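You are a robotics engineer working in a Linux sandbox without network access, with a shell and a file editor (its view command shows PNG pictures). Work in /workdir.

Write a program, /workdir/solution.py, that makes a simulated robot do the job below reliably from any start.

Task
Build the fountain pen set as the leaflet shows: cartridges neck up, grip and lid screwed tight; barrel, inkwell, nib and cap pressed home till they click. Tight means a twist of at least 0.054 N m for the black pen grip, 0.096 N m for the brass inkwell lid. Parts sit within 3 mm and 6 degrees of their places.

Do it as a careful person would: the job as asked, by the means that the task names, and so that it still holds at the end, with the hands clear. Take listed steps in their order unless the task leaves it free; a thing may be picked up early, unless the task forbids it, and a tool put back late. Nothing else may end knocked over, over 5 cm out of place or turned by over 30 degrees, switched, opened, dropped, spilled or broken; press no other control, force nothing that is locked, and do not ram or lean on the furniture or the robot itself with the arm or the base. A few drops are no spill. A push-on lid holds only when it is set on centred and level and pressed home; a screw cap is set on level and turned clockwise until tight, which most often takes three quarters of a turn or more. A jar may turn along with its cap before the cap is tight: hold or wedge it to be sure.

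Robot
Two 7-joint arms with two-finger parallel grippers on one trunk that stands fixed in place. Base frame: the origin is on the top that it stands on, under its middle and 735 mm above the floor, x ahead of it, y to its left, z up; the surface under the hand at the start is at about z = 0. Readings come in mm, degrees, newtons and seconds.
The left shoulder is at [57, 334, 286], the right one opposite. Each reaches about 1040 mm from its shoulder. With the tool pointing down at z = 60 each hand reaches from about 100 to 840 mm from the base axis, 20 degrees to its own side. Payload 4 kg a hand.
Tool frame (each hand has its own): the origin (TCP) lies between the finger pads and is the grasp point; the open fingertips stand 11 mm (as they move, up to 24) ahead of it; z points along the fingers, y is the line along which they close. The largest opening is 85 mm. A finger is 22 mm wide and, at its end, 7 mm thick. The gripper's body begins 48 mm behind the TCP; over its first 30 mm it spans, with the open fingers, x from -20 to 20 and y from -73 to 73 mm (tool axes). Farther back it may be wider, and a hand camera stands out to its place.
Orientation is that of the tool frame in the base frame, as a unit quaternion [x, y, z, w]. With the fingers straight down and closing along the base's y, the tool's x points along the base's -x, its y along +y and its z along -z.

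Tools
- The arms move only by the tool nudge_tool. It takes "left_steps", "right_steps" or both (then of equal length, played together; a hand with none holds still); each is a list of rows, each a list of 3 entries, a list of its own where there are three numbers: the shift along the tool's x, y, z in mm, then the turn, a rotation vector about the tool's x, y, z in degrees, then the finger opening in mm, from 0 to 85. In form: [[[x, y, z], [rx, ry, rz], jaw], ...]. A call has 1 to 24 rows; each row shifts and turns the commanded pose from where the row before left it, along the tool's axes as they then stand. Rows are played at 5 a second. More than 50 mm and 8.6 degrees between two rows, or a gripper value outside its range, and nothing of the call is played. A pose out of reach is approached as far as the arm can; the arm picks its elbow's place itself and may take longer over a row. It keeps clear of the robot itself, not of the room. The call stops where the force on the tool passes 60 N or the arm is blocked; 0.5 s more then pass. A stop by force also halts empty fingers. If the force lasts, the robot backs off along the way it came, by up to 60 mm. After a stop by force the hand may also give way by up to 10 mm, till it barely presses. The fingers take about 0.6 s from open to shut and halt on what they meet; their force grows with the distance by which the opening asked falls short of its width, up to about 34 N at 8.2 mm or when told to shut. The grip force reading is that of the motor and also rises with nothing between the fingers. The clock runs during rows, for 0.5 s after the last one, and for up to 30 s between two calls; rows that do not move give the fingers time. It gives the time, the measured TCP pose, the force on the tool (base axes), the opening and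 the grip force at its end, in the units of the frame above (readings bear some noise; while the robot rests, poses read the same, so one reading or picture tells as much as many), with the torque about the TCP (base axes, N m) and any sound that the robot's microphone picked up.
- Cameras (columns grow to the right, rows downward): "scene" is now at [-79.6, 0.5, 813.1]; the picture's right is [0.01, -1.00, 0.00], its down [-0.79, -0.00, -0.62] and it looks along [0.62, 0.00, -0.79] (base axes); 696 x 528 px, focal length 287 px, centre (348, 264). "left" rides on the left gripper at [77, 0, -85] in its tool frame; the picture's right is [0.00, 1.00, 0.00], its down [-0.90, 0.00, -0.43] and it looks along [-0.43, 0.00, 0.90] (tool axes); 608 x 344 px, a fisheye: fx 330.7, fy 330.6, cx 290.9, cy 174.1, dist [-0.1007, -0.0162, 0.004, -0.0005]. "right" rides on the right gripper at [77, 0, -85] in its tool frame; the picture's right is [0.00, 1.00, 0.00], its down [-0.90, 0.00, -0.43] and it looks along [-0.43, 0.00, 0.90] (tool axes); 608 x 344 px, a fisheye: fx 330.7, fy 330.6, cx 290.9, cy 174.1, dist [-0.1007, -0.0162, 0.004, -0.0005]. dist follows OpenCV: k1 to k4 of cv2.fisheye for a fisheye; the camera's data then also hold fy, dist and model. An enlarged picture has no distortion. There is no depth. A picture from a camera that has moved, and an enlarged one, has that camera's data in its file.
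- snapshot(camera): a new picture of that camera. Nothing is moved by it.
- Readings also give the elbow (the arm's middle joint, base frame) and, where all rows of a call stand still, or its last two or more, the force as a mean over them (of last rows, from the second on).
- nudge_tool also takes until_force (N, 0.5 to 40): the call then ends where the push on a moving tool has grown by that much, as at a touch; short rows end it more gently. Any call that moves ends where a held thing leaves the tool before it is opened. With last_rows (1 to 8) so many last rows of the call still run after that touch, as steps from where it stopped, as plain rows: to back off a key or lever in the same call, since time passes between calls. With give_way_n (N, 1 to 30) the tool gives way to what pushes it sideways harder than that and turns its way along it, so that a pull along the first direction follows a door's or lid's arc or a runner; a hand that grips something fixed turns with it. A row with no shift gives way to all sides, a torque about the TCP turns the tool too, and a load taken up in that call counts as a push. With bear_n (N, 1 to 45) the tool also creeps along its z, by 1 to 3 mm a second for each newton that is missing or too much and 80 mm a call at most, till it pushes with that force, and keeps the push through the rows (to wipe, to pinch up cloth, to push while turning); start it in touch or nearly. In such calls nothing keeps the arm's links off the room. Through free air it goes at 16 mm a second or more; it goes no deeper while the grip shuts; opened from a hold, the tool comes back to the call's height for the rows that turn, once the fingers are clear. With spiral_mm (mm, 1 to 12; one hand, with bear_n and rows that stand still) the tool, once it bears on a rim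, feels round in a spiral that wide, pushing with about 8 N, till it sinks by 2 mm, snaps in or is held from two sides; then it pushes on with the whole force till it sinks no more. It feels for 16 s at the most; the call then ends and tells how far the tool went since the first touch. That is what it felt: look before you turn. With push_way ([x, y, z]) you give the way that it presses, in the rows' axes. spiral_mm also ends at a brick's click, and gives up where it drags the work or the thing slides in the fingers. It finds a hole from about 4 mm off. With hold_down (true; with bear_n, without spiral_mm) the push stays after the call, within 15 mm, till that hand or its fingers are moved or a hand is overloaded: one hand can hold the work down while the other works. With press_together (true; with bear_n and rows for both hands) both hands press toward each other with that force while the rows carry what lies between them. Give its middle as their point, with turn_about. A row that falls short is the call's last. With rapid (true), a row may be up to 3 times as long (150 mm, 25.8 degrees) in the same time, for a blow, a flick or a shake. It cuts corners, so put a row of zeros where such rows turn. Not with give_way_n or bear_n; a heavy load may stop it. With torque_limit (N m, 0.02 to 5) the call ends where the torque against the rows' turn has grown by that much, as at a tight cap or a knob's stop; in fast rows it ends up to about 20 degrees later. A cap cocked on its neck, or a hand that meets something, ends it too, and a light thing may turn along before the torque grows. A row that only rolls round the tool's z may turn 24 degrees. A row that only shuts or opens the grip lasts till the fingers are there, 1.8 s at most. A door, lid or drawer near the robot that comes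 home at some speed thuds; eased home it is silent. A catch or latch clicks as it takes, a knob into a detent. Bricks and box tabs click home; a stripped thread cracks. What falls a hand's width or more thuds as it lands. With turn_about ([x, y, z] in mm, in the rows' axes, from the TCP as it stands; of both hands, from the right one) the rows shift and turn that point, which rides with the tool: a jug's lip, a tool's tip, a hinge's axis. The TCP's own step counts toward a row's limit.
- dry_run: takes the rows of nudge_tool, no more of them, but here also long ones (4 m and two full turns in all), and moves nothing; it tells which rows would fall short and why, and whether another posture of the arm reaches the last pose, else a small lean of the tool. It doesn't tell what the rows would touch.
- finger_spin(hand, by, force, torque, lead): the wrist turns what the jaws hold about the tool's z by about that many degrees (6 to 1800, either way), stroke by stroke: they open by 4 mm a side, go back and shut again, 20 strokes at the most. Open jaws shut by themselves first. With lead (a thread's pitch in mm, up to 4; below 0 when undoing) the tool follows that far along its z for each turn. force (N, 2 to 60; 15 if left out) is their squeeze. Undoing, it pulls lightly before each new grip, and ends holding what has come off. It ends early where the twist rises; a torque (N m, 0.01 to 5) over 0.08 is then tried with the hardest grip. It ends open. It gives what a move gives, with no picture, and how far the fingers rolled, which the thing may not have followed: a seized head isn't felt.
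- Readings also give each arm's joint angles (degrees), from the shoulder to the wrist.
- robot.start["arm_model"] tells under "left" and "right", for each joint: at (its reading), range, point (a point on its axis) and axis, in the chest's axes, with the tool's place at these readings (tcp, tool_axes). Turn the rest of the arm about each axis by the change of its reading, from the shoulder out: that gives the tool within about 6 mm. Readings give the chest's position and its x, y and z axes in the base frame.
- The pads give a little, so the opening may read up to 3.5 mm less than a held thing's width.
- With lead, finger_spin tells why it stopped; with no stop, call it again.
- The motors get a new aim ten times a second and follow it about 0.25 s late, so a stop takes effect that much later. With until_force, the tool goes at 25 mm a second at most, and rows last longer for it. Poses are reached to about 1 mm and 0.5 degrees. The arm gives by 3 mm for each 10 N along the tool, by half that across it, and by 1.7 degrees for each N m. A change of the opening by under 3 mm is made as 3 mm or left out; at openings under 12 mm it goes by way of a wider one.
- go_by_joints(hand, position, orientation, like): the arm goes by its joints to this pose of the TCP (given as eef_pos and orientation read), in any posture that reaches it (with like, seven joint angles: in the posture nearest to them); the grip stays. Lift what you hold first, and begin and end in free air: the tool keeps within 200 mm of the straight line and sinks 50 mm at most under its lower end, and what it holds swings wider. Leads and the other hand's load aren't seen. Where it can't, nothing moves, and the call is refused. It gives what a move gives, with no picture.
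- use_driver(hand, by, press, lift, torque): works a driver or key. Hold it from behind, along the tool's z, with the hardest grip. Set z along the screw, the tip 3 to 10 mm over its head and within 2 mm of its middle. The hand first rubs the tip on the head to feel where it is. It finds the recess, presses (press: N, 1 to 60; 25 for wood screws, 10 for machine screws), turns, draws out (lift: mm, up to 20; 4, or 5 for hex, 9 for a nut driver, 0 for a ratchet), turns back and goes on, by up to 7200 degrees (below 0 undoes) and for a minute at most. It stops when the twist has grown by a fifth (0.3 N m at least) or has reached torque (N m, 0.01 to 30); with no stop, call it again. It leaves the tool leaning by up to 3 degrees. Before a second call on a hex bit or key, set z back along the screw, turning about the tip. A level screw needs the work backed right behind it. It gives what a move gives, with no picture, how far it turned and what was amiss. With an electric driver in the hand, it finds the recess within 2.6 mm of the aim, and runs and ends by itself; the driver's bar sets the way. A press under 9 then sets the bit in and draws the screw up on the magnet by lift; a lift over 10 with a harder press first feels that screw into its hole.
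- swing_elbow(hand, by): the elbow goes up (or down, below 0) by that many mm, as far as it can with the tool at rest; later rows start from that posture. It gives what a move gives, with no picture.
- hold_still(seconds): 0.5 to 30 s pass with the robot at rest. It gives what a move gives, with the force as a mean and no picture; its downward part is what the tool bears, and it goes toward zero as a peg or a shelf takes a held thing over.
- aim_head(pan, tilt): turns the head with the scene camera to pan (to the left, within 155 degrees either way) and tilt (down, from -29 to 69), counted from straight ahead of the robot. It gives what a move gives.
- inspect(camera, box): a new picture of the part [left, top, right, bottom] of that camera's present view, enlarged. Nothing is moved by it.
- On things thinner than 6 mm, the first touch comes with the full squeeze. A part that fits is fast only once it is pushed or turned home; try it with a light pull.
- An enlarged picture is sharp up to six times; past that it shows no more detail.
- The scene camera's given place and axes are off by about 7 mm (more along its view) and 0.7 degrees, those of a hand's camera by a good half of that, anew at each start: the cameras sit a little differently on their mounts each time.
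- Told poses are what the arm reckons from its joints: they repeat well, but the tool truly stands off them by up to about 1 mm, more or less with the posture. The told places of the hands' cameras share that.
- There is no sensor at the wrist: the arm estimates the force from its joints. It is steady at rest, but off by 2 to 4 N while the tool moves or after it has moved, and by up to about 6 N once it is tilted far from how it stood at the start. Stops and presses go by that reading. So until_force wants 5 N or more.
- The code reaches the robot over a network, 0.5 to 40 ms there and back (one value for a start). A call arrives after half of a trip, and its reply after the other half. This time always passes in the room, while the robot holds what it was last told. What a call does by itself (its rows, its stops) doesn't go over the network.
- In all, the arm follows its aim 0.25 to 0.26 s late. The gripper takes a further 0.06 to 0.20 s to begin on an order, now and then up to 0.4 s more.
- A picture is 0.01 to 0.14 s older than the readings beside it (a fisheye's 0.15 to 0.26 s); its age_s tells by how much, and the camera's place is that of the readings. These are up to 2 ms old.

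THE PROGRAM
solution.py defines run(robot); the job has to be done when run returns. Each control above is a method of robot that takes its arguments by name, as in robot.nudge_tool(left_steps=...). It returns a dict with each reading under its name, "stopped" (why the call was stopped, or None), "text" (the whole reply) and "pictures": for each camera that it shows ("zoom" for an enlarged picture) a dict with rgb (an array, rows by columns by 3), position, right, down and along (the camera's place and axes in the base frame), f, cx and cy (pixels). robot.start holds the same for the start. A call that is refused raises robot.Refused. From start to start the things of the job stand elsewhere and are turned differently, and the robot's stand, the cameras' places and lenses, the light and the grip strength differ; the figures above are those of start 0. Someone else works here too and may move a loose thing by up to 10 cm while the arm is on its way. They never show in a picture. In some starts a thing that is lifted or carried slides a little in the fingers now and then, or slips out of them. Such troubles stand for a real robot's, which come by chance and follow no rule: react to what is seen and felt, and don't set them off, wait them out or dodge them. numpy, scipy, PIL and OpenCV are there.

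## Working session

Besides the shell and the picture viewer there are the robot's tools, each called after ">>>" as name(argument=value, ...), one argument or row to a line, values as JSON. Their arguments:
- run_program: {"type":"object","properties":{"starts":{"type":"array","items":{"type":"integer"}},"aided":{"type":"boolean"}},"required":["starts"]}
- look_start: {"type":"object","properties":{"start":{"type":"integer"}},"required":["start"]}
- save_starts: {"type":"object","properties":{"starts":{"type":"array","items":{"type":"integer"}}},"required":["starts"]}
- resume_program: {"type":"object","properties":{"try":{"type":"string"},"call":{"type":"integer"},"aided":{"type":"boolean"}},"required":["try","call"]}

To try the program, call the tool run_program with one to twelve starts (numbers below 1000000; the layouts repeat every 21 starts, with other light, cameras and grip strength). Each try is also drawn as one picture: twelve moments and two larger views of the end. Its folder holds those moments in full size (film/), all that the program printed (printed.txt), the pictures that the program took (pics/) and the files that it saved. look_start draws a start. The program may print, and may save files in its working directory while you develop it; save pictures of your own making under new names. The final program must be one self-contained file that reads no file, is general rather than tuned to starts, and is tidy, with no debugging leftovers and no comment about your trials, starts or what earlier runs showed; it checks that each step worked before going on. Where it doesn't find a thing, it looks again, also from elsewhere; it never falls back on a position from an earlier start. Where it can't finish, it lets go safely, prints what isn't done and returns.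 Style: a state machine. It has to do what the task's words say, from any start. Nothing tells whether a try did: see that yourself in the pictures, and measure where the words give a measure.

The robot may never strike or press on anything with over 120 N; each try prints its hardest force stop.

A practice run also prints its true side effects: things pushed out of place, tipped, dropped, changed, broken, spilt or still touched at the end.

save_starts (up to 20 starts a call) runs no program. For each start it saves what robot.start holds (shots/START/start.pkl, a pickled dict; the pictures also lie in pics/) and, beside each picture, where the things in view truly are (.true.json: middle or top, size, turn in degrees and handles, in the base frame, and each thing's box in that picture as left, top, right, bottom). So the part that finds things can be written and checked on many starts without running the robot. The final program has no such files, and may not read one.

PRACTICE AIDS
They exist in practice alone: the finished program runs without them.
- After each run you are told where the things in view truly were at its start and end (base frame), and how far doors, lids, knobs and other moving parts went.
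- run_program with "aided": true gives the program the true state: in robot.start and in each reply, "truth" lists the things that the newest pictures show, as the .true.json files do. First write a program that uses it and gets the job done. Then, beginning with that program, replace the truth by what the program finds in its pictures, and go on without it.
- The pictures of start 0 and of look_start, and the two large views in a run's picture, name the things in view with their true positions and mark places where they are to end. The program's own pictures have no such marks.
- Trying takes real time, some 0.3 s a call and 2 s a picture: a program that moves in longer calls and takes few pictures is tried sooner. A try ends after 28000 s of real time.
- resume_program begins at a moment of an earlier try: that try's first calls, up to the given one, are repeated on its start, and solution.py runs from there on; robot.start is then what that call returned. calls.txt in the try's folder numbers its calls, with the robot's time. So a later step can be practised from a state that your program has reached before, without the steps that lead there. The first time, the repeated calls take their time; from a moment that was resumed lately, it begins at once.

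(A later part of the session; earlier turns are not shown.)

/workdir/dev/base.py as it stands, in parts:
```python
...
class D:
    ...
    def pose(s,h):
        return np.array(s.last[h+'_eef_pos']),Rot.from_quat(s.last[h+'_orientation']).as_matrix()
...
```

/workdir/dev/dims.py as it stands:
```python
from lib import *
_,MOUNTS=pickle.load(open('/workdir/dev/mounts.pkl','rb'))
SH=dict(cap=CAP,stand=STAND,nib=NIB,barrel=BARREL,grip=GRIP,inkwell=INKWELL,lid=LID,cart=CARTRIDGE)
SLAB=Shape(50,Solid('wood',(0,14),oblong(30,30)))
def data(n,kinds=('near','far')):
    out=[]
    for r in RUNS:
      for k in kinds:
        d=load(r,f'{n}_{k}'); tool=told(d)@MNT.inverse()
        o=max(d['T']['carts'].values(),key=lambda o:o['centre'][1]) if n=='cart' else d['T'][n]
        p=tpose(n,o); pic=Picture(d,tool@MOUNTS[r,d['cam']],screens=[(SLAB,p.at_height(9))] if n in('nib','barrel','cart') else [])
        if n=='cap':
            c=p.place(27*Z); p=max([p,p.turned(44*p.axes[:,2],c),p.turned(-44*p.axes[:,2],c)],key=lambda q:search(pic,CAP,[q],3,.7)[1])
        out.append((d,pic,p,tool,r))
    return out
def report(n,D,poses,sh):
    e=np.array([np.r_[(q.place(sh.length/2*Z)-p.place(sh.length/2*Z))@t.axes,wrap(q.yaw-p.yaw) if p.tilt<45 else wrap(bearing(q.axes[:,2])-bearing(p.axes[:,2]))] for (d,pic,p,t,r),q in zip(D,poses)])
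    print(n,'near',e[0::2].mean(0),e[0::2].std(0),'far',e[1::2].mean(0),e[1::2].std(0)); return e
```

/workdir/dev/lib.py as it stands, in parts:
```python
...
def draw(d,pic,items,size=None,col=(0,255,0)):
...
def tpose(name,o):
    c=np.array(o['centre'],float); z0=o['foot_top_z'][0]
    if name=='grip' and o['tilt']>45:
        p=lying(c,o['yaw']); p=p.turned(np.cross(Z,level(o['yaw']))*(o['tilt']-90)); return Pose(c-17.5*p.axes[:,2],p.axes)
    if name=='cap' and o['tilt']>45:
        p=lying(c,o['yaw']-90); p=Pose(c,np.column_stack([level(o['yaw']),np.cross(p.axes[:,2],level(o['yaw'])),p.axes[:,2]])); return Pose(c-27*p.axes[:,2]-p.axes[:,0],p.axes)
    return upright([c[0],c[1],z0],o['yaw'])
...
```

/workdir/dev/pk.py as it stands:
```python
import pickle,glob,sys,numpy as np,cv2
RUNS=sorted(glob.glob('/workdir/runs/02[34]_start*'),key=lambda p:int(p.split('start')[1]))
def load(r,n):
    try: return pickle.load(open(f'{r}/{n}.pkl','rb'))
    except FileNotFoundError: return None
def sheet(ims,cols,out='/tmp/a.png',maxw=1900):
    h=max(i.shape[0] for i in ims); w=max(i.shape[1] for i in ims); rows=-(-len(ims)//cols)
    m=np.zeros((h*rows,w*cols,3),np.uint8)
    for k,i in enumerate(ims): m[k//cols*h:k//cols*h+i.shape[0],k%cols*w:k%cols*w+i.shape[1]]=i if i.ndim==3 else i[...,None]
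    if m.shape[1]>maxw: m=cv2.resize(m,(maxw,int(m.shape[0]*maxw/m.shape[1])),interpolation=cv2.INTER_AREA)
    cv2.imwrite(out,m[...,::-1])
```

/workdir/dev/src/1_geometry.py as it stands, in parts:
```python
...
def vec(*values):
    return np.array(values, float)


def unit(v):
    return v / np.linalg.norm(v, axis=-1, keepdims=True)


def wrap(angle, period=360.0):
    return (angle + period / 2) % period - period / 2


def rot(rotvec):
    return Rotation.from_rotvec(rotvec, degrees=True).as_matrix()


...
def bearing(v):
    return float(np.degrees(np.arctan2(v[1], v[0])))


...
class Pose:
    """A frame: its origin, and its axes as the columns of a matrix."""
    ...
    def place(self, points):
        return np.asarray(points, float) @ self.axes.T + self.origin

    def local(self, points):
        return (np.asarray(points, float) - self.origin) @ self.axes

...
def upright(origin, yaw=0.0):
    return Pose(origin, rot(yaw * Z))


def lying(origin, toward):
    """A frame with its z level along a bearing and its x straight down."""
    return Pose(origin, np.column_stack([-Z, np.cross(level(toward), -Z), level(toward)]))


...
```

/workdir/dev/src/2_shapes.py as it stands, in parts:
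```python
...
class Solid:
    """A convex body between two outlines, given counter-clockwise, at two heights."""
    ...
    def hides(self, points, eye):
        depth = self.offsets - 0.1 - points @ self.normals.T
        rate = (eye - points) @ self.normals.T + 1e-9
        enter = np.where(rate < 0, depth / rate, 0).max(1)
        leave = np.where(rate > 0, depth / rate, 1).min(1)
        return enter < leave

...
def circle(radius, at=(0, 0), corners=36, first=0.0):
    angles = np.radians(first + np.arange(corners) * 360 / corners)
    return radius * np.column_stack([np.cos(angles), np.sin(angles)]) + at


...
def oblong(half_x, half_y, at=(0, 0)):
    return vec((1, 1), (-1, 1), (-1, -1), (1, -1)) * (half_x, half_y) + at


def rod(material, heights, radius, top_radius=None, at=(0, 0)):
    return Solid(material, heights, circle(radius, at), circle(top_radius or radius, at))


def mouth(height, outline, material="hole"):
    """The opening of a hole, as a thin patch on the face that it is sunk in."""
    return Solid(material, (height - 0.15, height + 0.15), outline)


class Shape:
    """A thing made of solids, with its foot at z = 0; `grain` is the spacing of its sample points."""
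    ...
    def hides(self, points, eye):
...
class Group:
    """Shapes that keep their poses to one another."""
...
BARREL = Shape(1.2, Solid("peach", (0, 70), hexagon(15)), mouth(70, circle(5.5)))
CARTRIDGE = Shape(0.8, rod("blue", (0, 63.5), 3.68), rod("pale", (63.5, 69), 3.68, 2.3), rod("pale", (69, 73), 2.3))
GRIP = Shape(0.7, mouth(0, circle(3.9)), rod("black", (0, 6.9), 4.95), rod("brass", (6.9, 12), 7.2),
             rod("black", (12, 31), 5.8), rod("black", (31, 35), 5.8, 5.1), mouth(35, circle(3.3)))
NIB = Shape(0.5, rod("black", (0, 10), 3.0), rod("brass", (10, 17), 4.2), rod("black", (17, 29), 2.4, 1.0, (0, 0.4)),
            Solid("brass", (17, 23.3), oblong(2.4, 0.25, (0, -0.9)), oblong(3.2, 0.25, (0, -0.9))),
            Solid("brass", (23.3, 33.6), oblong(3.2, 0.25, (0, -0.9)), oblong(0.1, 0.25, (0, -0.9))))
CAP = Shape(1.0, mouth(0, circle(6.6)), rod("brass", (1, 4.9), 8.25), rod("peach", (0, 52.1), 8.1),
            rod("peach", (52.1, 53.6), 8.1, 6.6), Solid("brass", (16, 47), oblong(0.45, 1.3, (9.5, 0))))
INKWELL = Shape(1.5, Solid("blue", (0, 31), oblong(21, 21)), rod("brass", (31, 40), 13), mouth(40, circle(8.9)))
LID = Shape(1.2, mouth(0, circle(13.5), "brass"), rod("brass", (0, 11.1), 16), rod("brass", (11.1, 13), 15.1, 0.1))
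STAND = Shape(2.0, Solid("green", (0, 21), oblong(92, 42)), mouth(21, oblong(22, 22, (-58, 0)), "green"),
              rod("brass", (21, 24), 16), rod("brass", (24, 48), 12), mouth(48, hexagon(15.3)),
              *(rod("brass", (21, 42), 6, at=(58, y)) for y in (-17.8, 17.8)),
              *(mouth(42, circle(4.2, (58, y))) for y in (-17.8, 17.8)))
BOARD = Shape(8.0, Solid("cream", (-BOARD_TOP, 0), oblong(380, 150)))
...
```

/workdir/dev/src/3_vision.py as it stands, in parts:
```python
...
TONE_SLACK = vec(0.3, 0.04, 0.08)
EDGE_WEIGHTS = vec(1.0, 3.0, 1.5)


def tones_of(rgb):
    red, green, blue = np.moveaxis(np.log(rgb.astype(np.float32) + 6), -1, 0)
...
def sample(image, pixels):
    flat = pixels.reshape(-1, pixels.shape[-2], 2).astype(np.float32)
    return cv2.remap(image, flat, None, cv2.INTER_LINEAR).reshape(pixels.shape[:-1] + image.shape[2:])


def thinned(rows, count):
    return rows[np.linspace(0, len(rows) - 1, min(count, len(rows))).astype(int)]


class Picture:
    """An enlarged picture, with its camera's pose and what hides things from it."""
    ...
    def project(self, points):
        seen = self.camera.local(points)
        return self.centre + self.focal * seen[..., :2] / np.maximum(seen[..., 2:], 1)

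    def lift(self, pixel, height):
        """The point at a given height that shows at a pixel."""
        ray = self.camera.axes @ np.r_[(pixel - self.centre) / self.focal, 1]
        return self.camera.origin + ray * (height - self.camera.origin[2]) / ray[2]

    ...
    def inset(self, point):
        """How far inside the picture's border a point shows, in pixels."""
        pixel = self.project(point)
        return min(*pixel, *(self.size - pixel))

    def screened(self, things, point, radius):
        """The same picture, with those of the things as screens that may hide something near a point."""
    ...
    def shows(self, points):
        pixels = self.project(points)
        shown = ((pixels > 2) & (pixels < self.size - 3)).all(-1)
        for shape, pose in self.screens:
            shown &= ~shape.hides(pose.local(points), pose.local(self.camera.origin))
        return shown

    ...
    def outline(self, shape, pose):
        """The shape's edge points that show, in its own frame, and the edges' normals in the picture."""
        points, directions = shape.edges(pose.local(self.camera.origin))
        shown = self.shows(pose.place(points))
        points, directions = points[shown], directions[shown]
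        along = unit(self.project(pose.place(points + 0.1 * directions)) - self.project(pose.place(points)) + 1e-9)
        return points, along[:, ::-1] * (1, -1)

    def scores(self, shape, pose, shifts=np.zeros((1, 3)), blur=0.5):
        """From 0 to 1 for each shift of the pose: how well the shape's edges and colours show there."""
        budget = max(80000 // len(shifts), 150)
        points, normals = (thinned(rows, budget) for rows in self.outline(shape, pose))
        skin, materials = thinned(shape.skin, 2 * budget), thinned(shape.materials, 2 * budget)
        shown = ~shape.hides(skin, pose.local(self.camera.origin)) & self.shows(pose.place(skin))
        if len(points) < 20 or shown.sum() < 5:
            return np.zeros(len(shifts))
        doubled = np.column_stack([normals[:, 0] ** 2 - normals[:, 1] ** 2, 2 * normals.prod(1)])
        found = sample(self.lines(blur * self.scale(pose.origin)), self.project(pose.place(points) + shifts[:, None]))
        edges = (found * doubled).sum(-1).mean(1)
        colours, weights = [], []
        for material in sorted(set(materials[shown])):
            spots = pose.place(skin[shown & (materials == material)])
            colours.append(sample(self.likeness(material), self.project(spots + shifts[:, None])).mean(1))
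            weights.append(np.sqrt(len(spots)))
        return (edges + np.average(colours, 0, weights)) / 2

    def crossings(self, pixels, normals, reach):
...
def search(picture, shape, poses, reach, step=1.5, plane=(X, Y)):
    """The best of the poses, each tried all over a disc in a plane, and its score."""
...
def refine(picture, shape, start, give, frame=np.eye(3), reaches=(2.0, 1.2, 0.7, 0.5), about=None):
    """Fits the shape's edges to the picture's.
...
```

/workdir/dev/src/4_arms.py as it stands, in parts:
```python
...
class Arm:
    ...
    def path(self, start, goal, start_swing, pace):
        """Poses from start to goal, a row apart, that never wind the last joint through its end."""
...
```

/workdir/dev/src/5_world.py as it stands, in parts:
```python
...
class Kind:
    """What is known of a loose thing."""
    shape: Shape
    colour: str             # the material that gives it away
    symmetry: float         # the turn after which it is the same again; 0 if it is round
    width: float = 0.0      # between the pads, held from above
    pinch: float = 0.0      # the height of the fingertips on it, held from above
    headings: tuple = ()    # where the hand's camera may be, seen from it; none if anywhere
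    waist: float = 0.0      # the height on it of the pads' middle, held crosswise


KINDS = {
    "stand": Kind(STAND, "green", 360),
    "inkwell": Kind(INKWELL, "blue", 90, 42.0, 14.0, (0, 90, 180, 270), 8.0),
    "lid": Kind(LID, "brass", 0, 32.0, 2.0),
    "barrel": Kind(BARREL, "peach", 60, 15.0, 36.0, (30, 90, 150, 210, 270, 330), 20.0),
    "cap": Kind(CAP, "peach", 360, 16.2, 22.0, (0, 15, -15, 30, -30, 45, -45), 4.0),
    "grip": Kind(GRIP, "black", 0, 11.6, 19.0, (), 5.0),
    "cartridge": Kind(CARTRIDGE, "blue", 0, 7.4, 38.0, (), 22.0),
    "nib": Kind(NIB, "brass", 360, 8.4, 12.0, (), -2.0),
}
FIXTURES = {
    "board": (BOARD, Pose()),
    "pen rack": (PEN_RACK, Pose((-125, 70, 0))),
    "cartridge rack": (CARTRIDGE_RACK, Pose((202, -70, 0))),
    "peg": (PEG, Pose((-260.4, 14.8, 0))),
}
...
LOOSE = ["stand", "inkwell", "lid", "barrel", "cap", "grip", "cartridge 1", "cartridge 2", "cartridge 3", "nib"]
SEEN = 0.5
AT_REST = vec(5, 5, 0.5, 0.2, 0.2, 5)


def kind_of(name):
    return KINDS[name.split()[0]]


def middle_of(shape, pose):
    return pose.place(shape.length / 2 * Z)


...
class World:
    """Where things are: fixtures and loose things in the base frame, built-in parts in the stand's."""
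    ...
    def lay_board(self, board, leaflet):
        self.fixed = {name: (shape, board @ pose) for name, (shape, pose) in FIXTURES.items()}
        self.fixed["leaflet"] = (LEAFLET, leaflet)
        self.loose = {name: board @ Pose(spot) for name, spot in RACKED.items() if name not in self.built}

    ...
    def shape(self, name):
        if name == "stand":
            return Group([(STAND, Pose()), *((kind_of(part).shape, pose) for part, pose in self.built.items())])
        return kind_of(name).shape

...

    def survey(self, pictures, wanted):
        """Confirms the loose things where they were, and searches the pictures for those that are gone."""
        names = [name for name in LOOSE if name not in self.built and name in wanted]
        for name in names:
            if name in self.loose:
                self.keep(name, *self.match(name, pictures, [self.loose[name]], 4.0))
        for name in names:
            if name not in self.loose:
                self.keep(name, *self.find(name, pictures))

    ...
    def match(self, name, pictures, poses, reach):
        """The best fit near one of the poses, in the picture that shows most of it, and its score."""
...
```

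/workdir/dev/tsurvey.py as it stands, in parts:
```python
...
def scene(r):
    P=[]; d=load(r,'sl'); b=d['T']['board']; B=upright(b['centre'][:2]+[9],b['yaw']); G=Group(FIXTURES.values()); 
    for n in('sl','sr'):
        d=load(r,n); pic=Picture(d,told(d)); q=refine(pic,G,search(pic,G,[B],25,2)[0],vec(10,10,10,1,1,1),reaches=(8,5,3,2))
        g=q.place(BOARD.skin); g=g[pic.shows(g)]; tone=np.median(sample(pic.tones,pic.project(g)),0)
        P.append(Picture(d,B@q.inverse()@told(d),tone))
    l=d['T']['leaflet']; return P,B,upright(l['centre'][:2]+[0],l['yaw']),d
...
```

```bash
cd /workdir/dev; cat > /tmp/v.py <<'E'
import sys; sys.path.insert(0,'/workdir/dev')
from tsurvey import *
ims=[]
for s,n in ((2,'cap'),(11,'cap'),(5,'grip'),(6,'grip')):
    r=[r for r in RUNS if r.endswith('start%d'%s)][0]
    P,B,L,d=scene(r); w=World(); w.lay_board(B,L); w.survey(P,LOOSE)
    sh=kind_of(n).shape; t=tpose(n,d['T'][n])
    for q in (w.loose[n],t):
        k=int(np.argmax([p.inset(middle_of(sh,q)) for p in P])); dd=load(r,('sl','sr')[k]); pic=P[k]
        u=pic.project(middle_of(sh,q)); im=draw(dd,pic,[(sh,q)]); 
        M=np.array([[2,0,225-4*u[0]],[0,2,225-4*u[1]]]); ims.append(cv2.warpAffine(im,M,(450,450)))
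        print(s,n,q.origin,q.tilt,w.match(n,P,[q],3)[1])
sheet(ims,4)
E
python3 /tmp/v.py
```

```text
2 cap [434.7  218.89   8.16] 89.9448314718845 0.6419085827880182
2 cap [428.27 216.94  17.  ] 90.0 0.6050430938838424
11 cap [512.87 128.48   8.25] 90.0072258957241 0.5763348802580819
11 cap [506.17 125.97  17.  ] 90.0 0.5987429998387495
5 grip [464.07  41.61  16.18] 90.01244833478691 0.5640515325699327
5 grip [450.66  28.66  17.22] 94.0 0.6835760683033385
6 grip [369.93 129.26  16.22] 90.07269688435416 0.8726415344902142
6 grip [290.88 235.26  17.22] 93.99999999999999 0.637051955295871
```

View /tmp/a.png

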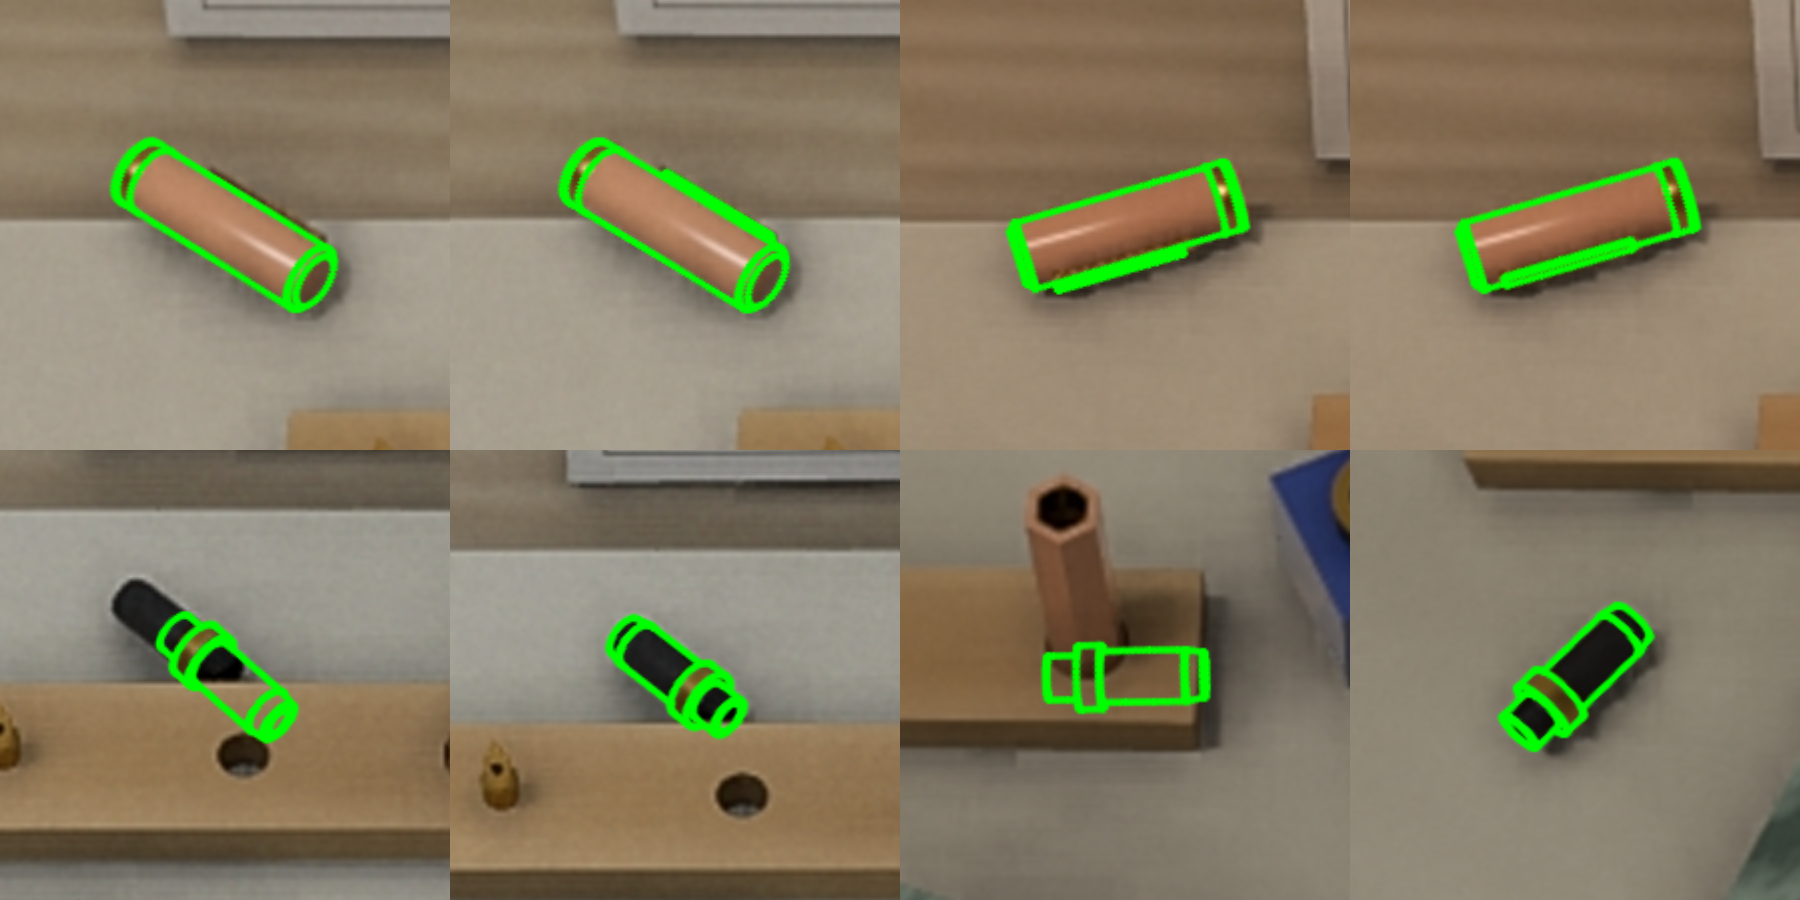

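```bash
cd /workdir; cat dev/e18.py | head -60; echo ------; cat dev/e19.py | head -40; echo -----; grep -h -i "spiral\|felt\|sank\|left the\|no longer" runs/*/printed.txt | cut -c1-260 | head; python3 - <<'E'
import sys; sys.path.insert(0,'dev')
from lib import *
import json
for s in range(20):
    T={}
    for c in('scene','left','right'):
        try: t=json.load(open(f'/workdir/shots/{s}/pics/000_{c}.true.json'))['things']
        except Exception: continue
        for o in t: T[o['name']]=o
    b=[o for n,o in T.items() if n.endswith('board')][0]; B=upright(b['centre'],b['yaw']); l=[o for n,o in T.items() if n.endswith('leaflet')][0]
    out=['%d leaf %s %d'%(s,B.local(l['centre'])[:2].round(),l['yaw']-b['yaw'])]
    for n,o in T.items():
        if n.split()[-1] not in('board','leaflet','stand','cartridge','barrel','grip','nib','cap','inkwell','lid'):
            out.append('%s %s %s top %s'%(n,B.local(o['centre'])[:2].round(),o.get('size',''),o.get('top_z',o.get('foot_top_z'))))
    print(*out,sep=' | ')
E
```

```text
def run(robot):
    d=D(robot); d.sc=SC; d.jaw['left']=0; d.jaw['right']=0
    h='left'; S=np.array([243.7,188,0])
    d.grip(h,24); d.go(h,S+[0,0,150],down(90)); z=137
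    for i,j in enumerate((10,10,10,10,10,10,8,0)):
        y=d.last['left_joint angles'][6]
        r=d.nudge(h,[[[0,0,0],[0,0,-(y+130)/12],20]]*12); d.jaw[h]=20
        p,R=d.pose(h); yaw=np.degrees(np.arctan2(-R[1,0],-R[0,0])); d.go(h,S+[0,0,z],down(yaw)); d.grip(h,j)
        n=12 if i<5 else 2
        r=d.nudge(h,[[[0,0,20/360.],[0,0,20],j]]*n); d.show(h,'stroke %d q7 %s'%(i,r['left_joint angles'][6]),r)
        t=[robot.hold_still(seconds=.5)['left_torque'][2] for k in range(2)]
        r=d.grip(h,20); t+=[r['left_torque'][2],robot.hold_still(seconds=.5)['left_torque'][2]]
        print('   TWIST',t); d.tr('grip','barrel'); z=d.truth['grip']['foot_top_z'][0]+40
    p,R=d.pose(h); yaw=np.degrees(np.arctan2(-R[1,0],-R[0,0])); y=-92.9+90+60*round((yaw+2.9)/60)
    d.grip(h,26); d.go(h,S+[0,0,z],down(y)); d.go(h,S+[0,0,112],down(y),step=5,until_force=6); d.grip(h,0); d.tr('grip','barrel'); d.zoomat(h,S+[0,0,100],18,'a0'); d.grip(h,26); d.tr('grip','barrel','stand')
------
def run(robot):
    d=D(robot); d.sc=SC; d.jaw['left']=26; d.jaw['right']=45
    h='left'; S=np.array([243.7,188,0])
    d.grip(h,0)
    for i in range(5):
        r=d.nudge(h,[[[0,0,0],[0,0,-1],0]]*2); d.show(h,'back %d'%(2*i+2),r); d.tr('grip','barrel')
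    d.grip(h,26); d.tr('grip','barrel'); d.go(h,S+[0,0,135])
    for t in (0.07,0.07,0.06,0.075):
        tt=d.last['time_s']; r=robot.finger_spin(hand=h,by=20,force=25,torque=t); d.show(h,'spin %s dt %.1f'%(t,r['time_s']-tt),r); d.tr('grip','barrel')
    h='right'; c=np.array([368,-333,0.])
    d.go(h,c+[0,0,120],down(-90)); d.go(h,c+[0,0,70])
    for by,kw in((80,{}),(100,{}),(110,{}),(200,{}),(400,dict(lead=2))):
        d.grip(h,45); d.go(h,c+[0,0,35],down(-90)); t=d.last['time_s']
        r=robot.finger_spin(hand=h,by=by,**kw); d.show(h,'spin %s %s dt %.1f'%(by,kw,r['time_s']-t),r); d.tr('lid')
-----
19.3 spiral p [242.0, 188.5, 98.9] q [0.025, 1.0, -0.004, 0.006] F [-1.0, -0.7, 1.2] T [0.14, -0.03, -0.19] w 14.7 g 34.0 stop=stopped in row 3 (left hand): it sank and bears again, or is held from two sides; the commanded pose is now the measured one the left
0 leaf [  8. 281.] 1
1 leaf [  0. 267.] 0
2 leaf [-37. 300.] 0 | orange t-shirt [-618.  -60.]  top 132.0
3 leaf [  9. 268.] -1 | orange t-shirt [-587.  -94.]  top 132.0
4 leaf [ 17. 267.] 0 | orange t-shirt [-587.  -94.]  top 132.0
5 leaf [ 40. 271.] 1
6 leaf [  0. 267.] 0
7 leaf [ 31. 275.] -1
8 leaf [  7. 297.] 5
9 leaf [-24. 266.] 0
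10 leaf [ -5. 270.] 2 | orange t-shirt [-587.  -94.]  top 132.0
11 leaf [  0. 267.] 0
12 leaf [  6. 268.] 0
13 leaf [-28. 276.] 0
14 leaf [ 13. 276.] 0
15 leaf [ 30. 272.] 1
16 leaf [ 27. 271.] 0
17 leaf [-34. 271.] -1
18 leaf [ 25. 271.] -1
19 leaf [ 67. 275.] 0
```

```bash
cd /workdir; grep -h -o "stop=[^N].*" runs/*/printed.txt | sed 's/[0-9.]\+/#/g' | sort | uniq -c | sort -rn | cut -c1-330 | head -20; cat runs/024_start10/printed.txt | tail -8 | cut -c1-300; grep -h -A3 "spiral" runs/00[5-9]*/printed.txt | cut -c1-500 | head; cat runs/021_start0/printed.txt | cut -c1-200 | head -40
```

```text
      1 stop=stopped in row # (left hand): the force on the tool changed by as much as was asked; the commanded pose now lies on the row's line, as far along as the tool got stopped in row # (left hand): the force on the tool changed by as much as was asked; the commanded pose now lies on the row's line, as far along as the tool
      1 stop=stopped in row # (left hand): it sank and bears again, or is held from two sides; the commanded pose is now the measured one the left tool went since the first touch: [-#, #, -#] | heard: snap | stopped in row # (left hand): it sank and bears again, or is held from two sides; the commanded pose is now the measured o
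lid right swing -28 q7 -26 [-0.1  0.  -0.1] None [236.0, -354.0, 16.0] [ 236. -354.   16.]
cart left swing -48 q7 28 [ 1.2 -0.4  0.5] None None [ 235. -207.   46.]
b0 85 [-1.   0.6 36.7] -90.0 0 w 17.2 []
b1 86 [-1.5  0.1 36.3] -90.0 1 w 17.2 []
b2 90 [-1.5  0.6 36.4] -149.0 1 w 17.2 []
b3 93 [-2.  -0.3 35.8] -90.0 0 w 17.2 []
b4 95 [ 39.6 -11.8 147.6] -24.0 0 w 0.0 ['thud']
{'stand': [323.0, 279.0, 33.0], 'cartridge': [235.0, -297.0, 46.0], 'barrel': [314.0, 91.0, 44.0], 'grip': [443.0, -122.0, 16.0], 'nib': [375.0, 130.0, 30.0], 'cap': [361.0, 171.0, 17.0], 'inkwell': [395.0, -234.0, 29.0], 'lid': [236.0, -354.0, 16.0], 'leaflet': [575.0, -45.0, 133.0], 'board': [305.
19.3 spiral p [242.0, 188.5, 98.9] q [0.025, 1.0, -0.004, 0.006] F [-1.0, -0.7, 1.2] T [0.14, -0.03, -0.19] w 14.7 g 34.0 stop=stopped in row 3 (left hand): it sank and bears again, or is held from two sides; the commanded pose is now the measured one the left tool went since the first touch: [-0.9, 0.2, -15.9] | heard: snap | stopped in row 3 (left hand): it sank and bears again, or is held from two sides; the commanded pose is now the measured one
   truth green marble stand [243.0, 188.0, 33.0] -93.0 0 [9.0, 57.0] {}
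   truth six-sided pen barrel [244.0, 188.0, 66.0] -93.0 0 [31.0, 101.0] {}
22.7 bear p [243.2, 188.2, 81.9] q [0.025, 1.0, -0.002, 0.009] F [-0.1, 2.7, 24.1] T [0.03, -0.18, -0.05] w 14.7 g 33.8 stop=None 
grip left 24 23.5 0.1 [-0.8, -0.6, 1.2] [244.4, 192.8, 148.3] 
grip left 10 12.1 15.4 [0.7, 1.7, 1.0] [243.3, 188.3, 136.8] 
145.4 stroke 0 q7 62.3 p [244.2, 188.1, 136.3] q [-0.113, 0.994, -0.002, 0.001] F [0.7, 2.8, 5.8] T [-0.27, 0.39, -0.14] w 12.1 g 19.3 
grip left 20 20.5 0.1 [1.2, 1.0, 1.6] [243.4, 187.5, 135.5] 
   TWIST [-0.15, -0.15, -0.15, -0.15]
   truth six-sided pen barrel [244.0, 188.0, 66.0] -93.0 0 [31.0, 101.0] {}
   truth black pen grip [244.0, 188.0, 114.0] -148.0 0 [96.0, 131.0] {}
grip left 10 12.1 15.0 [0.8, 0.2, 0.2] [243.7, 188.6, 136.3] 
158.6 stroke 1 q7 102.2 p [244.1, 188.5, 135.8] q [0.302, 0.953, 0.0, 0.0] F [2.7, 2.5, 4.6] T [-0.2, 0.18, 0.02] w 12.1 g 19.2 
grip left 20 20.5 0.0 [1.5, 1.5, 2.5] [244.1, 188.3, 134.6] 
   TWIST [0.02, 0.02, 0.05, 0.05]
   truth six-sided pen barrel [244.0, 188.0, 66.0] -93.0 0 [31.0, 101.0] {}
   truth black pen grip [244.0, 188.0, 113.0] -29.0 0 [96.0, 131.0] {}
grip left 10 12.1 15.2 [-0.2, 0.7, 0.5] [243.5, 188.2, 135.8] 
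172.3 stroke 2 q7 114.3 p [243.7, 188.1, 135.4] q [0.369, 0.929, 0.001, 0.003] F [0.1, 0.3, 3.9] T [0.03, 0.26, 0.06] w 12.1 g 19.8 
grip left 20 20.5 0.0 [0.9, 0.1, 0.4] [243.7, 188.0, 135.4] 
   TWIST [0.06, 0.06, 0.03, 0.03]
   truth six-sided pen barrel [244.0, 188.0, 66.0] -93.0 0 [31.0, 101.0] {}
   truth black pen grip [244.0, 188.0, 113.0] 91.0 0 [95.0, 130.0] {}
grip left 10 12.1 15.0 [-0.5, 1.8, -0.2] [244.1, 188.3, 134.7] 
186.2 stroke 3 q7 111.0 p [244.3, 188.6, 134.2] q [0.334, 0.943, 0.001, -0.001] F [0.3, 3.6, 0.9] T [-0.22, 0.19, -0.11] w 12.1 g 19.8 
grip left 20 20.5 0.1 [0.9, 1.8, 0.8] [244.2, 188.7, 133.9] 
   TWIST [-0.12, -0.12, -0.12, -0.12]
   truth six-sided pen barrel [244.0, 188.0, 66.0] -93.0 1 [31.0, 101.0] {}
   truth black pen grip [245.0, 188.0, 112.0] -150.0 1 [94.0, 130.0] {}
grip left 10 12.1 20.1 [1.5, -0.8, -0.1] [243.7, 187.3, 133.6] 
200.4 stroke 4 q7 110.7 p [244.9, 187.9, 134.0] q [0.326, 0.946, 0.0, -0.001] F [0.0, 1.1, 2.4] T [-0.05, 0.15, 0.14] w 11.7 g 20.0 
grip left 20 20.0 0.1 [0.5, 0.9, 0.0] [243.8, 187.6, 133.2] 
   TWIST [0.1, 0.08, 0.01, 0.01]
   truth six-sided pen barrel [244.0, 188.0, 66.0] -98.0 0 [31.0, 101.0] {}
   truth black pen grip [244.0, 188.0, 112.0] 86.0 0 [94.0, 129.0] {}
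grip left 10 11.7 15.8 [1.7, 0.5, 1.3] [243.8, 187.8, 134.1] 
211.5 stroke 5 q7 -27.7 p [244.3, 187.8, 134.1] q [0.989, -0.15, 0.003, -0.002] F [0.4, -0.3, -0.3] T [-0.05, 0.19, 0.04] w 12.1 g 20.0 
grip left 20 20.5 0.1 [0.1, -0.1, 0.0] [244.2, 187.8, 134.0] 
   TWIST [0.01, 0.01, -0.01, 0.0]
   truth six-sided pen barrel [244.0, 188.0, 66.0] -98.0 0 [31.0, 101.0] {}
   truth black pen grip [244.0, 188.0, 112.0] 86.0 0 [94.0, 129.0] {}
grip left 8 11.7 19.6 [1.1, 1.7, 2.0] [243.5, 188.1, 134.5] 
222.0 stroke 6 q7 -93.4 p [243.6, 188.0, 134.3] q [0.924, 0.382, 0.001, 0.0] F [2.4, 1.4, -0.1] T [-0.25, 0.69, -0.09] w 12.1 g 20.4 
grip left 20 20.5 0.0 [2.2, 0.9, -0.4] [243.5, 187.9, 133.6] 
```

```bash
cd /workdir/dev; python3 - <<'E'
def sub(f,a,b):
    s=open(f).read(); assert s.count(a)==1,(f,a,s.count(a)); open(f,'w').write(s.replace(a,b))
s=open('src/5_world.py').read()
s=s[:s.index('    def survey(self')].rstrip()+'\n\n\n'
s=s.replace('''SEEN = 0.5
AT_REST = vec(5, 5, 0.5, 0.2, 0.2, 5)
''','')
a=s.index('KINDS = {'); b=s.index('FIXTURES = {')
s=s[:a]+'''KINDS = {
    "stand": Kind(STAND, "green", 360),
    "inkwell": Kind(INKWELL, "blue", 90, 42.0, 14.0, (0, 90, 180, 270), 0.0),
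    "lid": Kind(LID, "brass", 0, 32.0, 3.5, ALL_ROUND, -6.0),
    "barrel": Kind(BARREL, "peach", 60, 15.0, 36.0, (30, 90, 150, 210, 270, 330), 18.0),
    "cap": Kind(CAP, "peach", 360, 16.2, 22.0, (0, 15, -15, 30, -30, 45, -45), 2.0),
    "grip": Kind(GRIP, "black", 0, 11.6, 19.0, ALL_ROUND, 3.0),
    "cartridge": Kind(CARTRIDGE, "blue", 0, 7.4, 38.0, ALL_ROUND, 21.0),
    "nib": Kind(NIB, "brass", 360, 8.4, 12.0, ALL_ROUND, -3.0),
}
'''+s[b:]
s=s.replace('KINDS = {','ALL_ROUND = tuple(range(0, 360, 15))\nKINDS = {',1).replace("# where the hand's camera may be, seen from it; none if anywhere","# where the hand's camera may be, seen from it")
open('src/5_world.py','w').write(s)

sub('src/2_shapes.py','''CAP = Shape(1.0, mouth(0, circle(6.6)), rod("brass", (1, 4.9), 8.25), rod("peach", (0, 52.1), 8.1),
            rod("peach", (52.1, 53.6), 8.1, 6.6), Solid("brass", (16, 47), oblong(0.45, 1.3, (9.5, 0))))''',
'''CAP_BODY = Shape(1.0, mouth(0, circle(6.6)), rod("brass", (1, 4.9), 8.25), rod("peach", (0, 52.1), 8.1),
                 rod("peach", (52.1, 53.6), 8.1, 6.6))
CLIP = Shape(0.6, Solid("brass", (16, 47), oblong(0.45, 1.3, (9.5, 0))))
CAP = Shape(1.0, *CAP_BODY.solids, *CLIP.solids)''')
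sub('src/3_vision.py','''        points, normals = (thinned(rows, budget) for rows in self.outline(shape, pose))
        skin, materials = thinned(shape.skin, 2 * budget), thinned(shape.materials, 2 * budget)
        shown = ~shape.hides(skin, pose.local(self.camera.origin)) & self.shows(pose.place(skin))
        if len(points) < 20 or shown.sum() < 5:
''','''        points, normals = (thinned(rows, budget) for rows in self.outline(shape, pose))
        skin, materials = thinned(shape.skin, 2 * budget), thinned(shape.materials, 2 * budget)
        facing = ~shape.hides(skin, pose.local(self.camera.origin))
        shown = facing & self.shows(pose.place(skin))
        if len(points) < 20 or shown.sum() < 5:
''')
sub('src/3_vision.py','''        return (edges + np.average(colours, 0, weights)) / 2
''','''        evidence = min(1.0, 1.4 * shown.sum() / facing.sum())
        return UNSURE + evidence * ((edges + np.average(colours, 0, weights)) / 2 - UNSURE)
''')
sub('src/3_vision.py','''EDGE_WEIGHTS = vec(1.0, 3.0, 1.5)
''','''EDGE_WEIGHTS = vec(1.0, 3.0, 1.5)
UNSURE = 0.4  # the score of a thing that is hidden
SEEN = 0.5    # the least score of a thing that shows
''')
E
cat > src/6_eyes.py <<'E'
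# -------------------------------------------------------------------- eyes

MOUNT = Pose((76.9, -0.1, -84.45), rot(-25.5 * Y) @ np.column_stack([Y, -X, Z]))
SCENERY = Group(FIXTURES.values())


def camera_of(shot):
    axes = np.column_stack([shot["right"], shot["down"], shot["along"]])
    return Pose(shot["position"], Rotation.from_matrix(axes).as_matrix())


def around(point, radius):
    return point + radius * unit(vec(*itertools.product((-1, 0, 1), repeat=3)) + 1e-9)


def resting_attitudes(name):
    """Lists of a thing's axes: standing and, unless it is the stand, upside down and lying."""
    standing = [rot(yaw * Z) for yaw in np.arange(0, kind_of(name).symmetry or 1, 12)]
    if name == "stand":
        return [standing]
    standing = standing[:1] if kind_of(name).symmetry == 360 else standing
    return [standing, [axes @ rot(180 * X) for axes in standing],
            [lying((0, 0, 0), toward).axes for toward in range(0, 360, 12)]]


def resting_pose(shape, axes, floor, picture, pixel):
    """The shape on a floor, with its middle at a pixel."""
    middle = axes @ (shape.length / 2 * Z)
    height = floor - (shape.solids[0 if shape is STAND else 1].corners @ axes.T)[:, 2].min() + middle[2]
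    height = floor - (shape.corners @ axes.T)[:, 2].min() + middle[2]
    return Pose(picture.lift(pixel, height) - middle, axes)
E
cat > /tmp/clip.py <<'E'
import sys; sys.path.insert(0,'/workdir/dev')
from dims import *
ims=[]
for d,pic,p,tool,r in data('cap'):
    b=d['T']['board']; B=upright(b['centre'][:2]+[9],b['yaw']); g=B.place(BOARD.skin[BOARD.skin[:,2]>-.1]); g=g[pic.shows(g)]
    tone=np.median(sample(pic.tones,pic.project(g)),0); pic=Picture(d,pic.camera,tone)
    p=tpose('cap',d['T']['cap']); q=refine(pic,CAP_BODY,search(pic,CAP_BODY,[p],4,1)[0],vec(5,5,.5,.2,.2,5))
    sp=pic.screened([(CAP_BODY,q)],q.origin,100); A=np.arange(-180,180,3)
    s=np.array([sp.scores(CLIP,q@upright((0,0,0),a),blur=.3)[0] for a in A]); k=s.argmax(); best=q@upright((0,0,0),A[k])
    far=np.abs(wrap(A-A[k]))>25
    print(r[-5:],'body %.2f'%pic.scores(CAP_BODY,q)[0],'clip %.2f at %d (z %.2f), next %.2f at %d'%(s[k],A[k],best.axes[2,0],s[far].max(),A[far][s[far].argmax()]),'side %.2f'%(best.axes[:,0]@unit(pic.camera.origin-q.origin)))
    ims.append(draw(d,pic,[(CLIP,best)],300) if 0 else draw(d,pic,[(CAP_BODY,q),(CLIP,best)],300))
sheet(ims,5)
E
python3 /tmp/clip.py
```

```text
tart1 body 0.67 clip 0.79 at 45 (z 0.71), next 0.75 at 3 side 0.39
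tart1 body 0.69 clip 0.86 at 3 (z 0.05), next 0.83 at 42 side -0.28
tart2 body 0.77 clip 0.88 at 27 (z 0.45), next 0.80 at 0 side 0.24
tart2 body 0.72 clip 0.86 at 21 (z 0.36), next 0.69 at -6 side 0.20
tart3 body 0.79 clip 0.83 at 0 (z -0.00), next 0.47 at -27 side 0.11
tart3 body 0.76 clip 0.78 at 0 (z -0.00), next 0.47 at -27 side 0.11
tart4 body 0.68 clip 0.82 at 0 (z -0.00), next 0.51 at -27 side 0.11
tart4 body 0.67 clip 0.78 at 3 (z 0.05), next 0.58 at -24 side 0.16
tart5 body 0.79 clip 0.77 at 18 (z 0.31), next 0.54 at -9 side 0.18
tart5 body 0.75 clip 0.76 at 18 (z 0.31), next 0.51 at -9 side 0.18
tart6 body 0.70 clip 0.84 at 0 (z 0.00), next 0.80 at -27 side 0.27
tart6 body 0.69 clip 0.82 at 3 (z 0.05), next 0.78 at -24 side 0.29
tart7 body 0.67 clip 0.86 at 0 (z -0.00), next 0.85 at -36 side 0.36
tart7 body 0.65 clip 0.83 at 3 (z 0.05), next 0.83 at -36 side 0.38
tart8 body 0.69 clip 0.80 at -18 (z -0.31), next 0.72 at 12 side -0.03
tart8 body 0.67 clip 0.84 at -3 (z -0.05), next 0.62 at -36 side 0.17
art10 body 0.65 clip 0.89 at 3 (z 0.05), next 0.83 at -24 side 0.26
art10 body 0.65 clip 0.86 at 3 (z 0.05), next 0.86 at -30 side 0.26
art11 body 0.80 clip 0.84 at 3 (z 0.05), next 0.76 at -24 side 0.28
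art11 body 0.78 clip 0.87 at -30 (z -0.50), next 0.85 at 9 side -0.28
```

View /tmp/a.png

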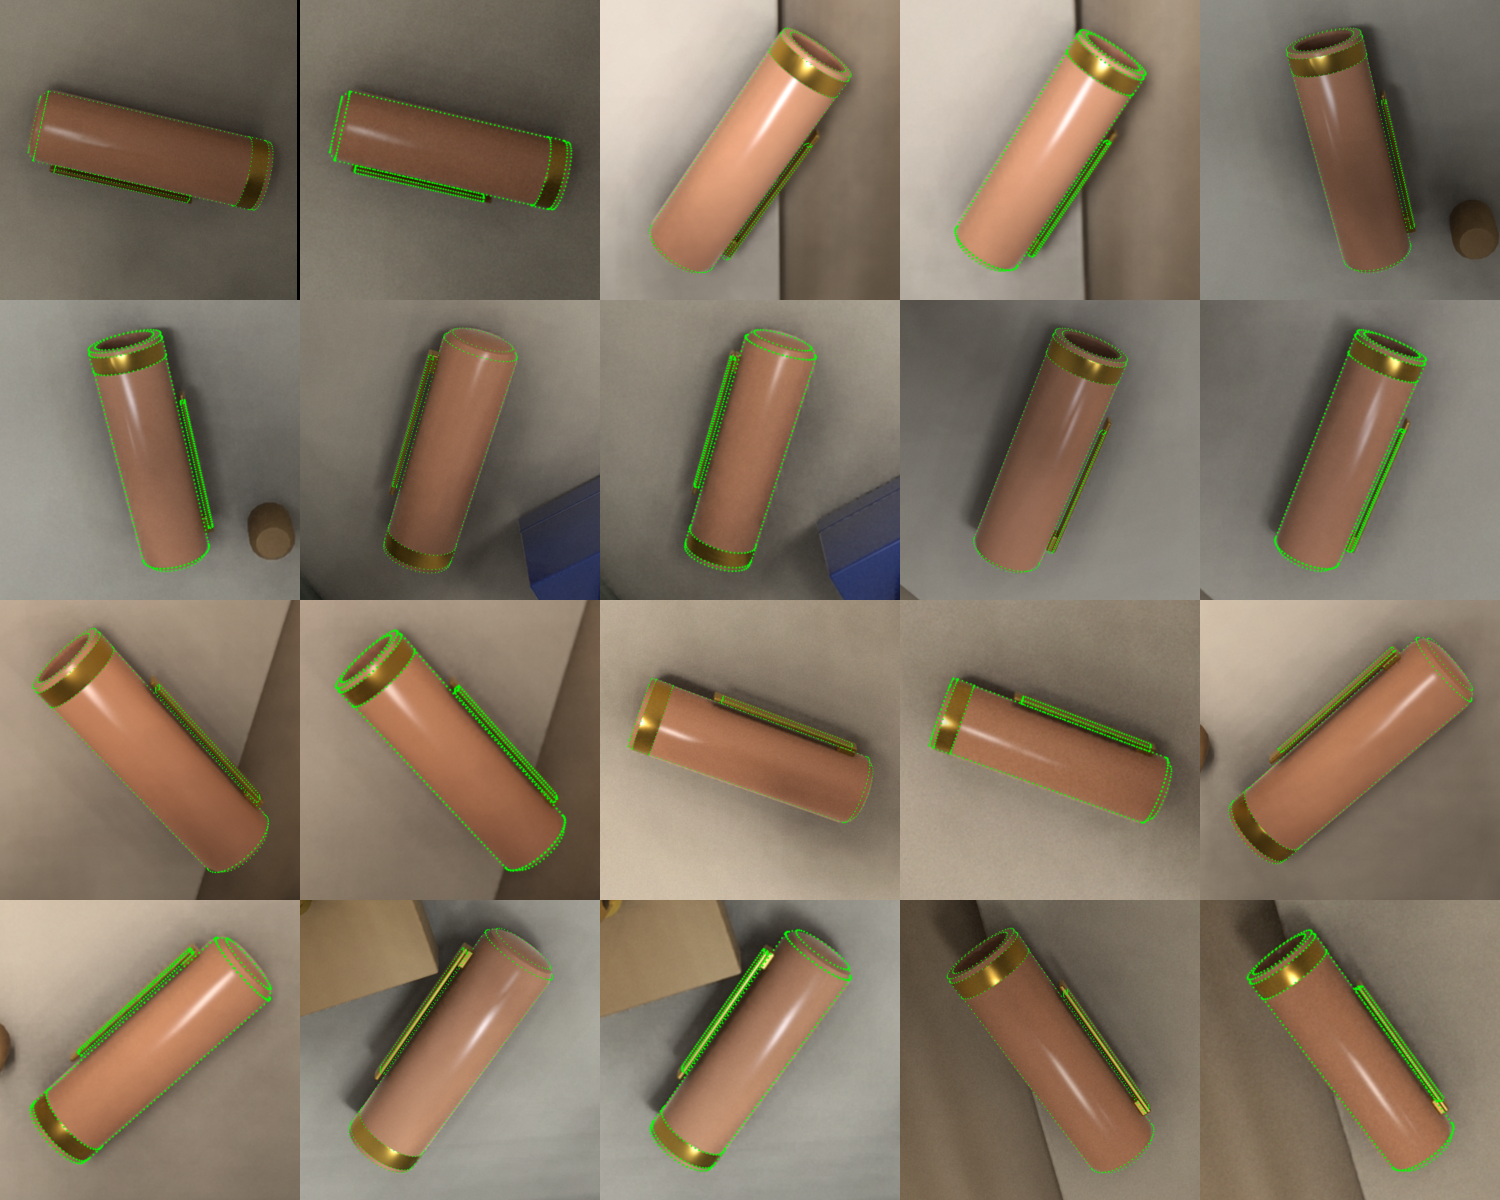

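```bash
cd /workdir/dev; cat > /tmp/nib.py <<'E'
import sys; sys.path.insert(0,'/workdir/dev')
from dims import *
ims=[]
for d,pic,p,tool,r in data('nib'):
    b=d['T']['board']; B=upright(b['centre'][:2]+[9],b['yaw']); g=B.place(BOARD.skin[BOARD.skin[:,2]>-.1]); g=g[pic.shows(g)]
    tone=np.median(sample(pic.tones,pic.project(g)),0) if len(g)>30 else (4.9,.06,-.11); pic=Picture(d,pic.camera,tone,pic.screens)
    q=refine(pic,NIB,search(pic,NIB,[p],4,.7)[0],vec(5,5,.5,.2,.2,0)); A=np.arange(-180,180,5)
    s=np.array([pic.scores(NIB,q@upright((0,0,0),a),blur=.2)[0] for a in A]); k=s.argmax(); best=q@upright((0,0,0),A[k]); q2=refine(pic,NIB,best,vec(1,1,.5,.2,.2,10),reaches=(.5,.4,.3))
    far=np.abs(wrap(A-A[k]))>25
    print(r[-5:],'score %.2f'%pic.scores(NIB,q)[0],'%.2f at %d, next %.2f at %d, ref %.0f'%(s[k],A[k],s[far].max(),A[far][s[far].argmax()],wrap(q2.yaw-p.yaw)),'view %.0f'%wrap(bearing(pic.camera.origin-q.origin)-p.yaw))
    ims.append(draw(d,pic,[(NIB,q2)],300))
sheet(ims,5)
E
python3 /tmp/nib.py
```

```text
tart1 score 0.60 0.58 at 0, next 0.56 at 30, ref 2 view 71
tart1 score 0.56 0.55 at 5, next 0.52 at 45, ref 9 view 77
tart2 score 0.58 0.60 at 20, next 0.54 at -10, ref 21 view -29
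tart2 score 0.55 0.57 at 20, next 0.53 at 50, ref 19 view -26
tart3 score 0.68 0.66 at -15, next 0.62 at 15, ref -17 view 127
tart3 score 0.65 0.62 at -20, next 0.60 at 10, ref -18 view 122
tart4 score 0.65 0.64 at 0, next 0.59 at 30, ref -3 view 104
tart4 score 0.63 0.61 at 0, next 0.58 at 65, ref -3 view 104
tart5 score 0.61 0.61 at 0, next 0.60 at 30, ref 0 view -20
tart5 score 0.56 0.58 at 30, next 0.55 at 0, ref 31 view -22
tart6 score 0.57 0.57 at -10, next 0.52 at 20, ref -7 view 134
tart6 score 0.65 0.63 at -15, next 0.57 at 15, ref -9 view 143
tart7 score 0.62 0.59 at -10, next 0.55 at 105, ref -6 view 135
tart7 score 0.67 0.65 at -5, next 0.57 at 25, ref -2 view 139
tart8 score 0.56 0.62 at 15, next 0.59 at -15, ref 12 view 172
tart8 score 0.61 0.63 at -15, next 0.62 at 15, ref -11 view 167
art10 score 0.63 0.64 at 20, next 0.60 at -10, ref 20 view -30
art10 score 0.58 0.60 at 35, next 0.58 at 0, ref 36 view -31
art11 score 0.62 0.61 at 0, next 0.59 at 30, ref 2 view -37
art11 score 0.60 0.61 at 30, next 0.59 at 0, ref 31 view -33
```

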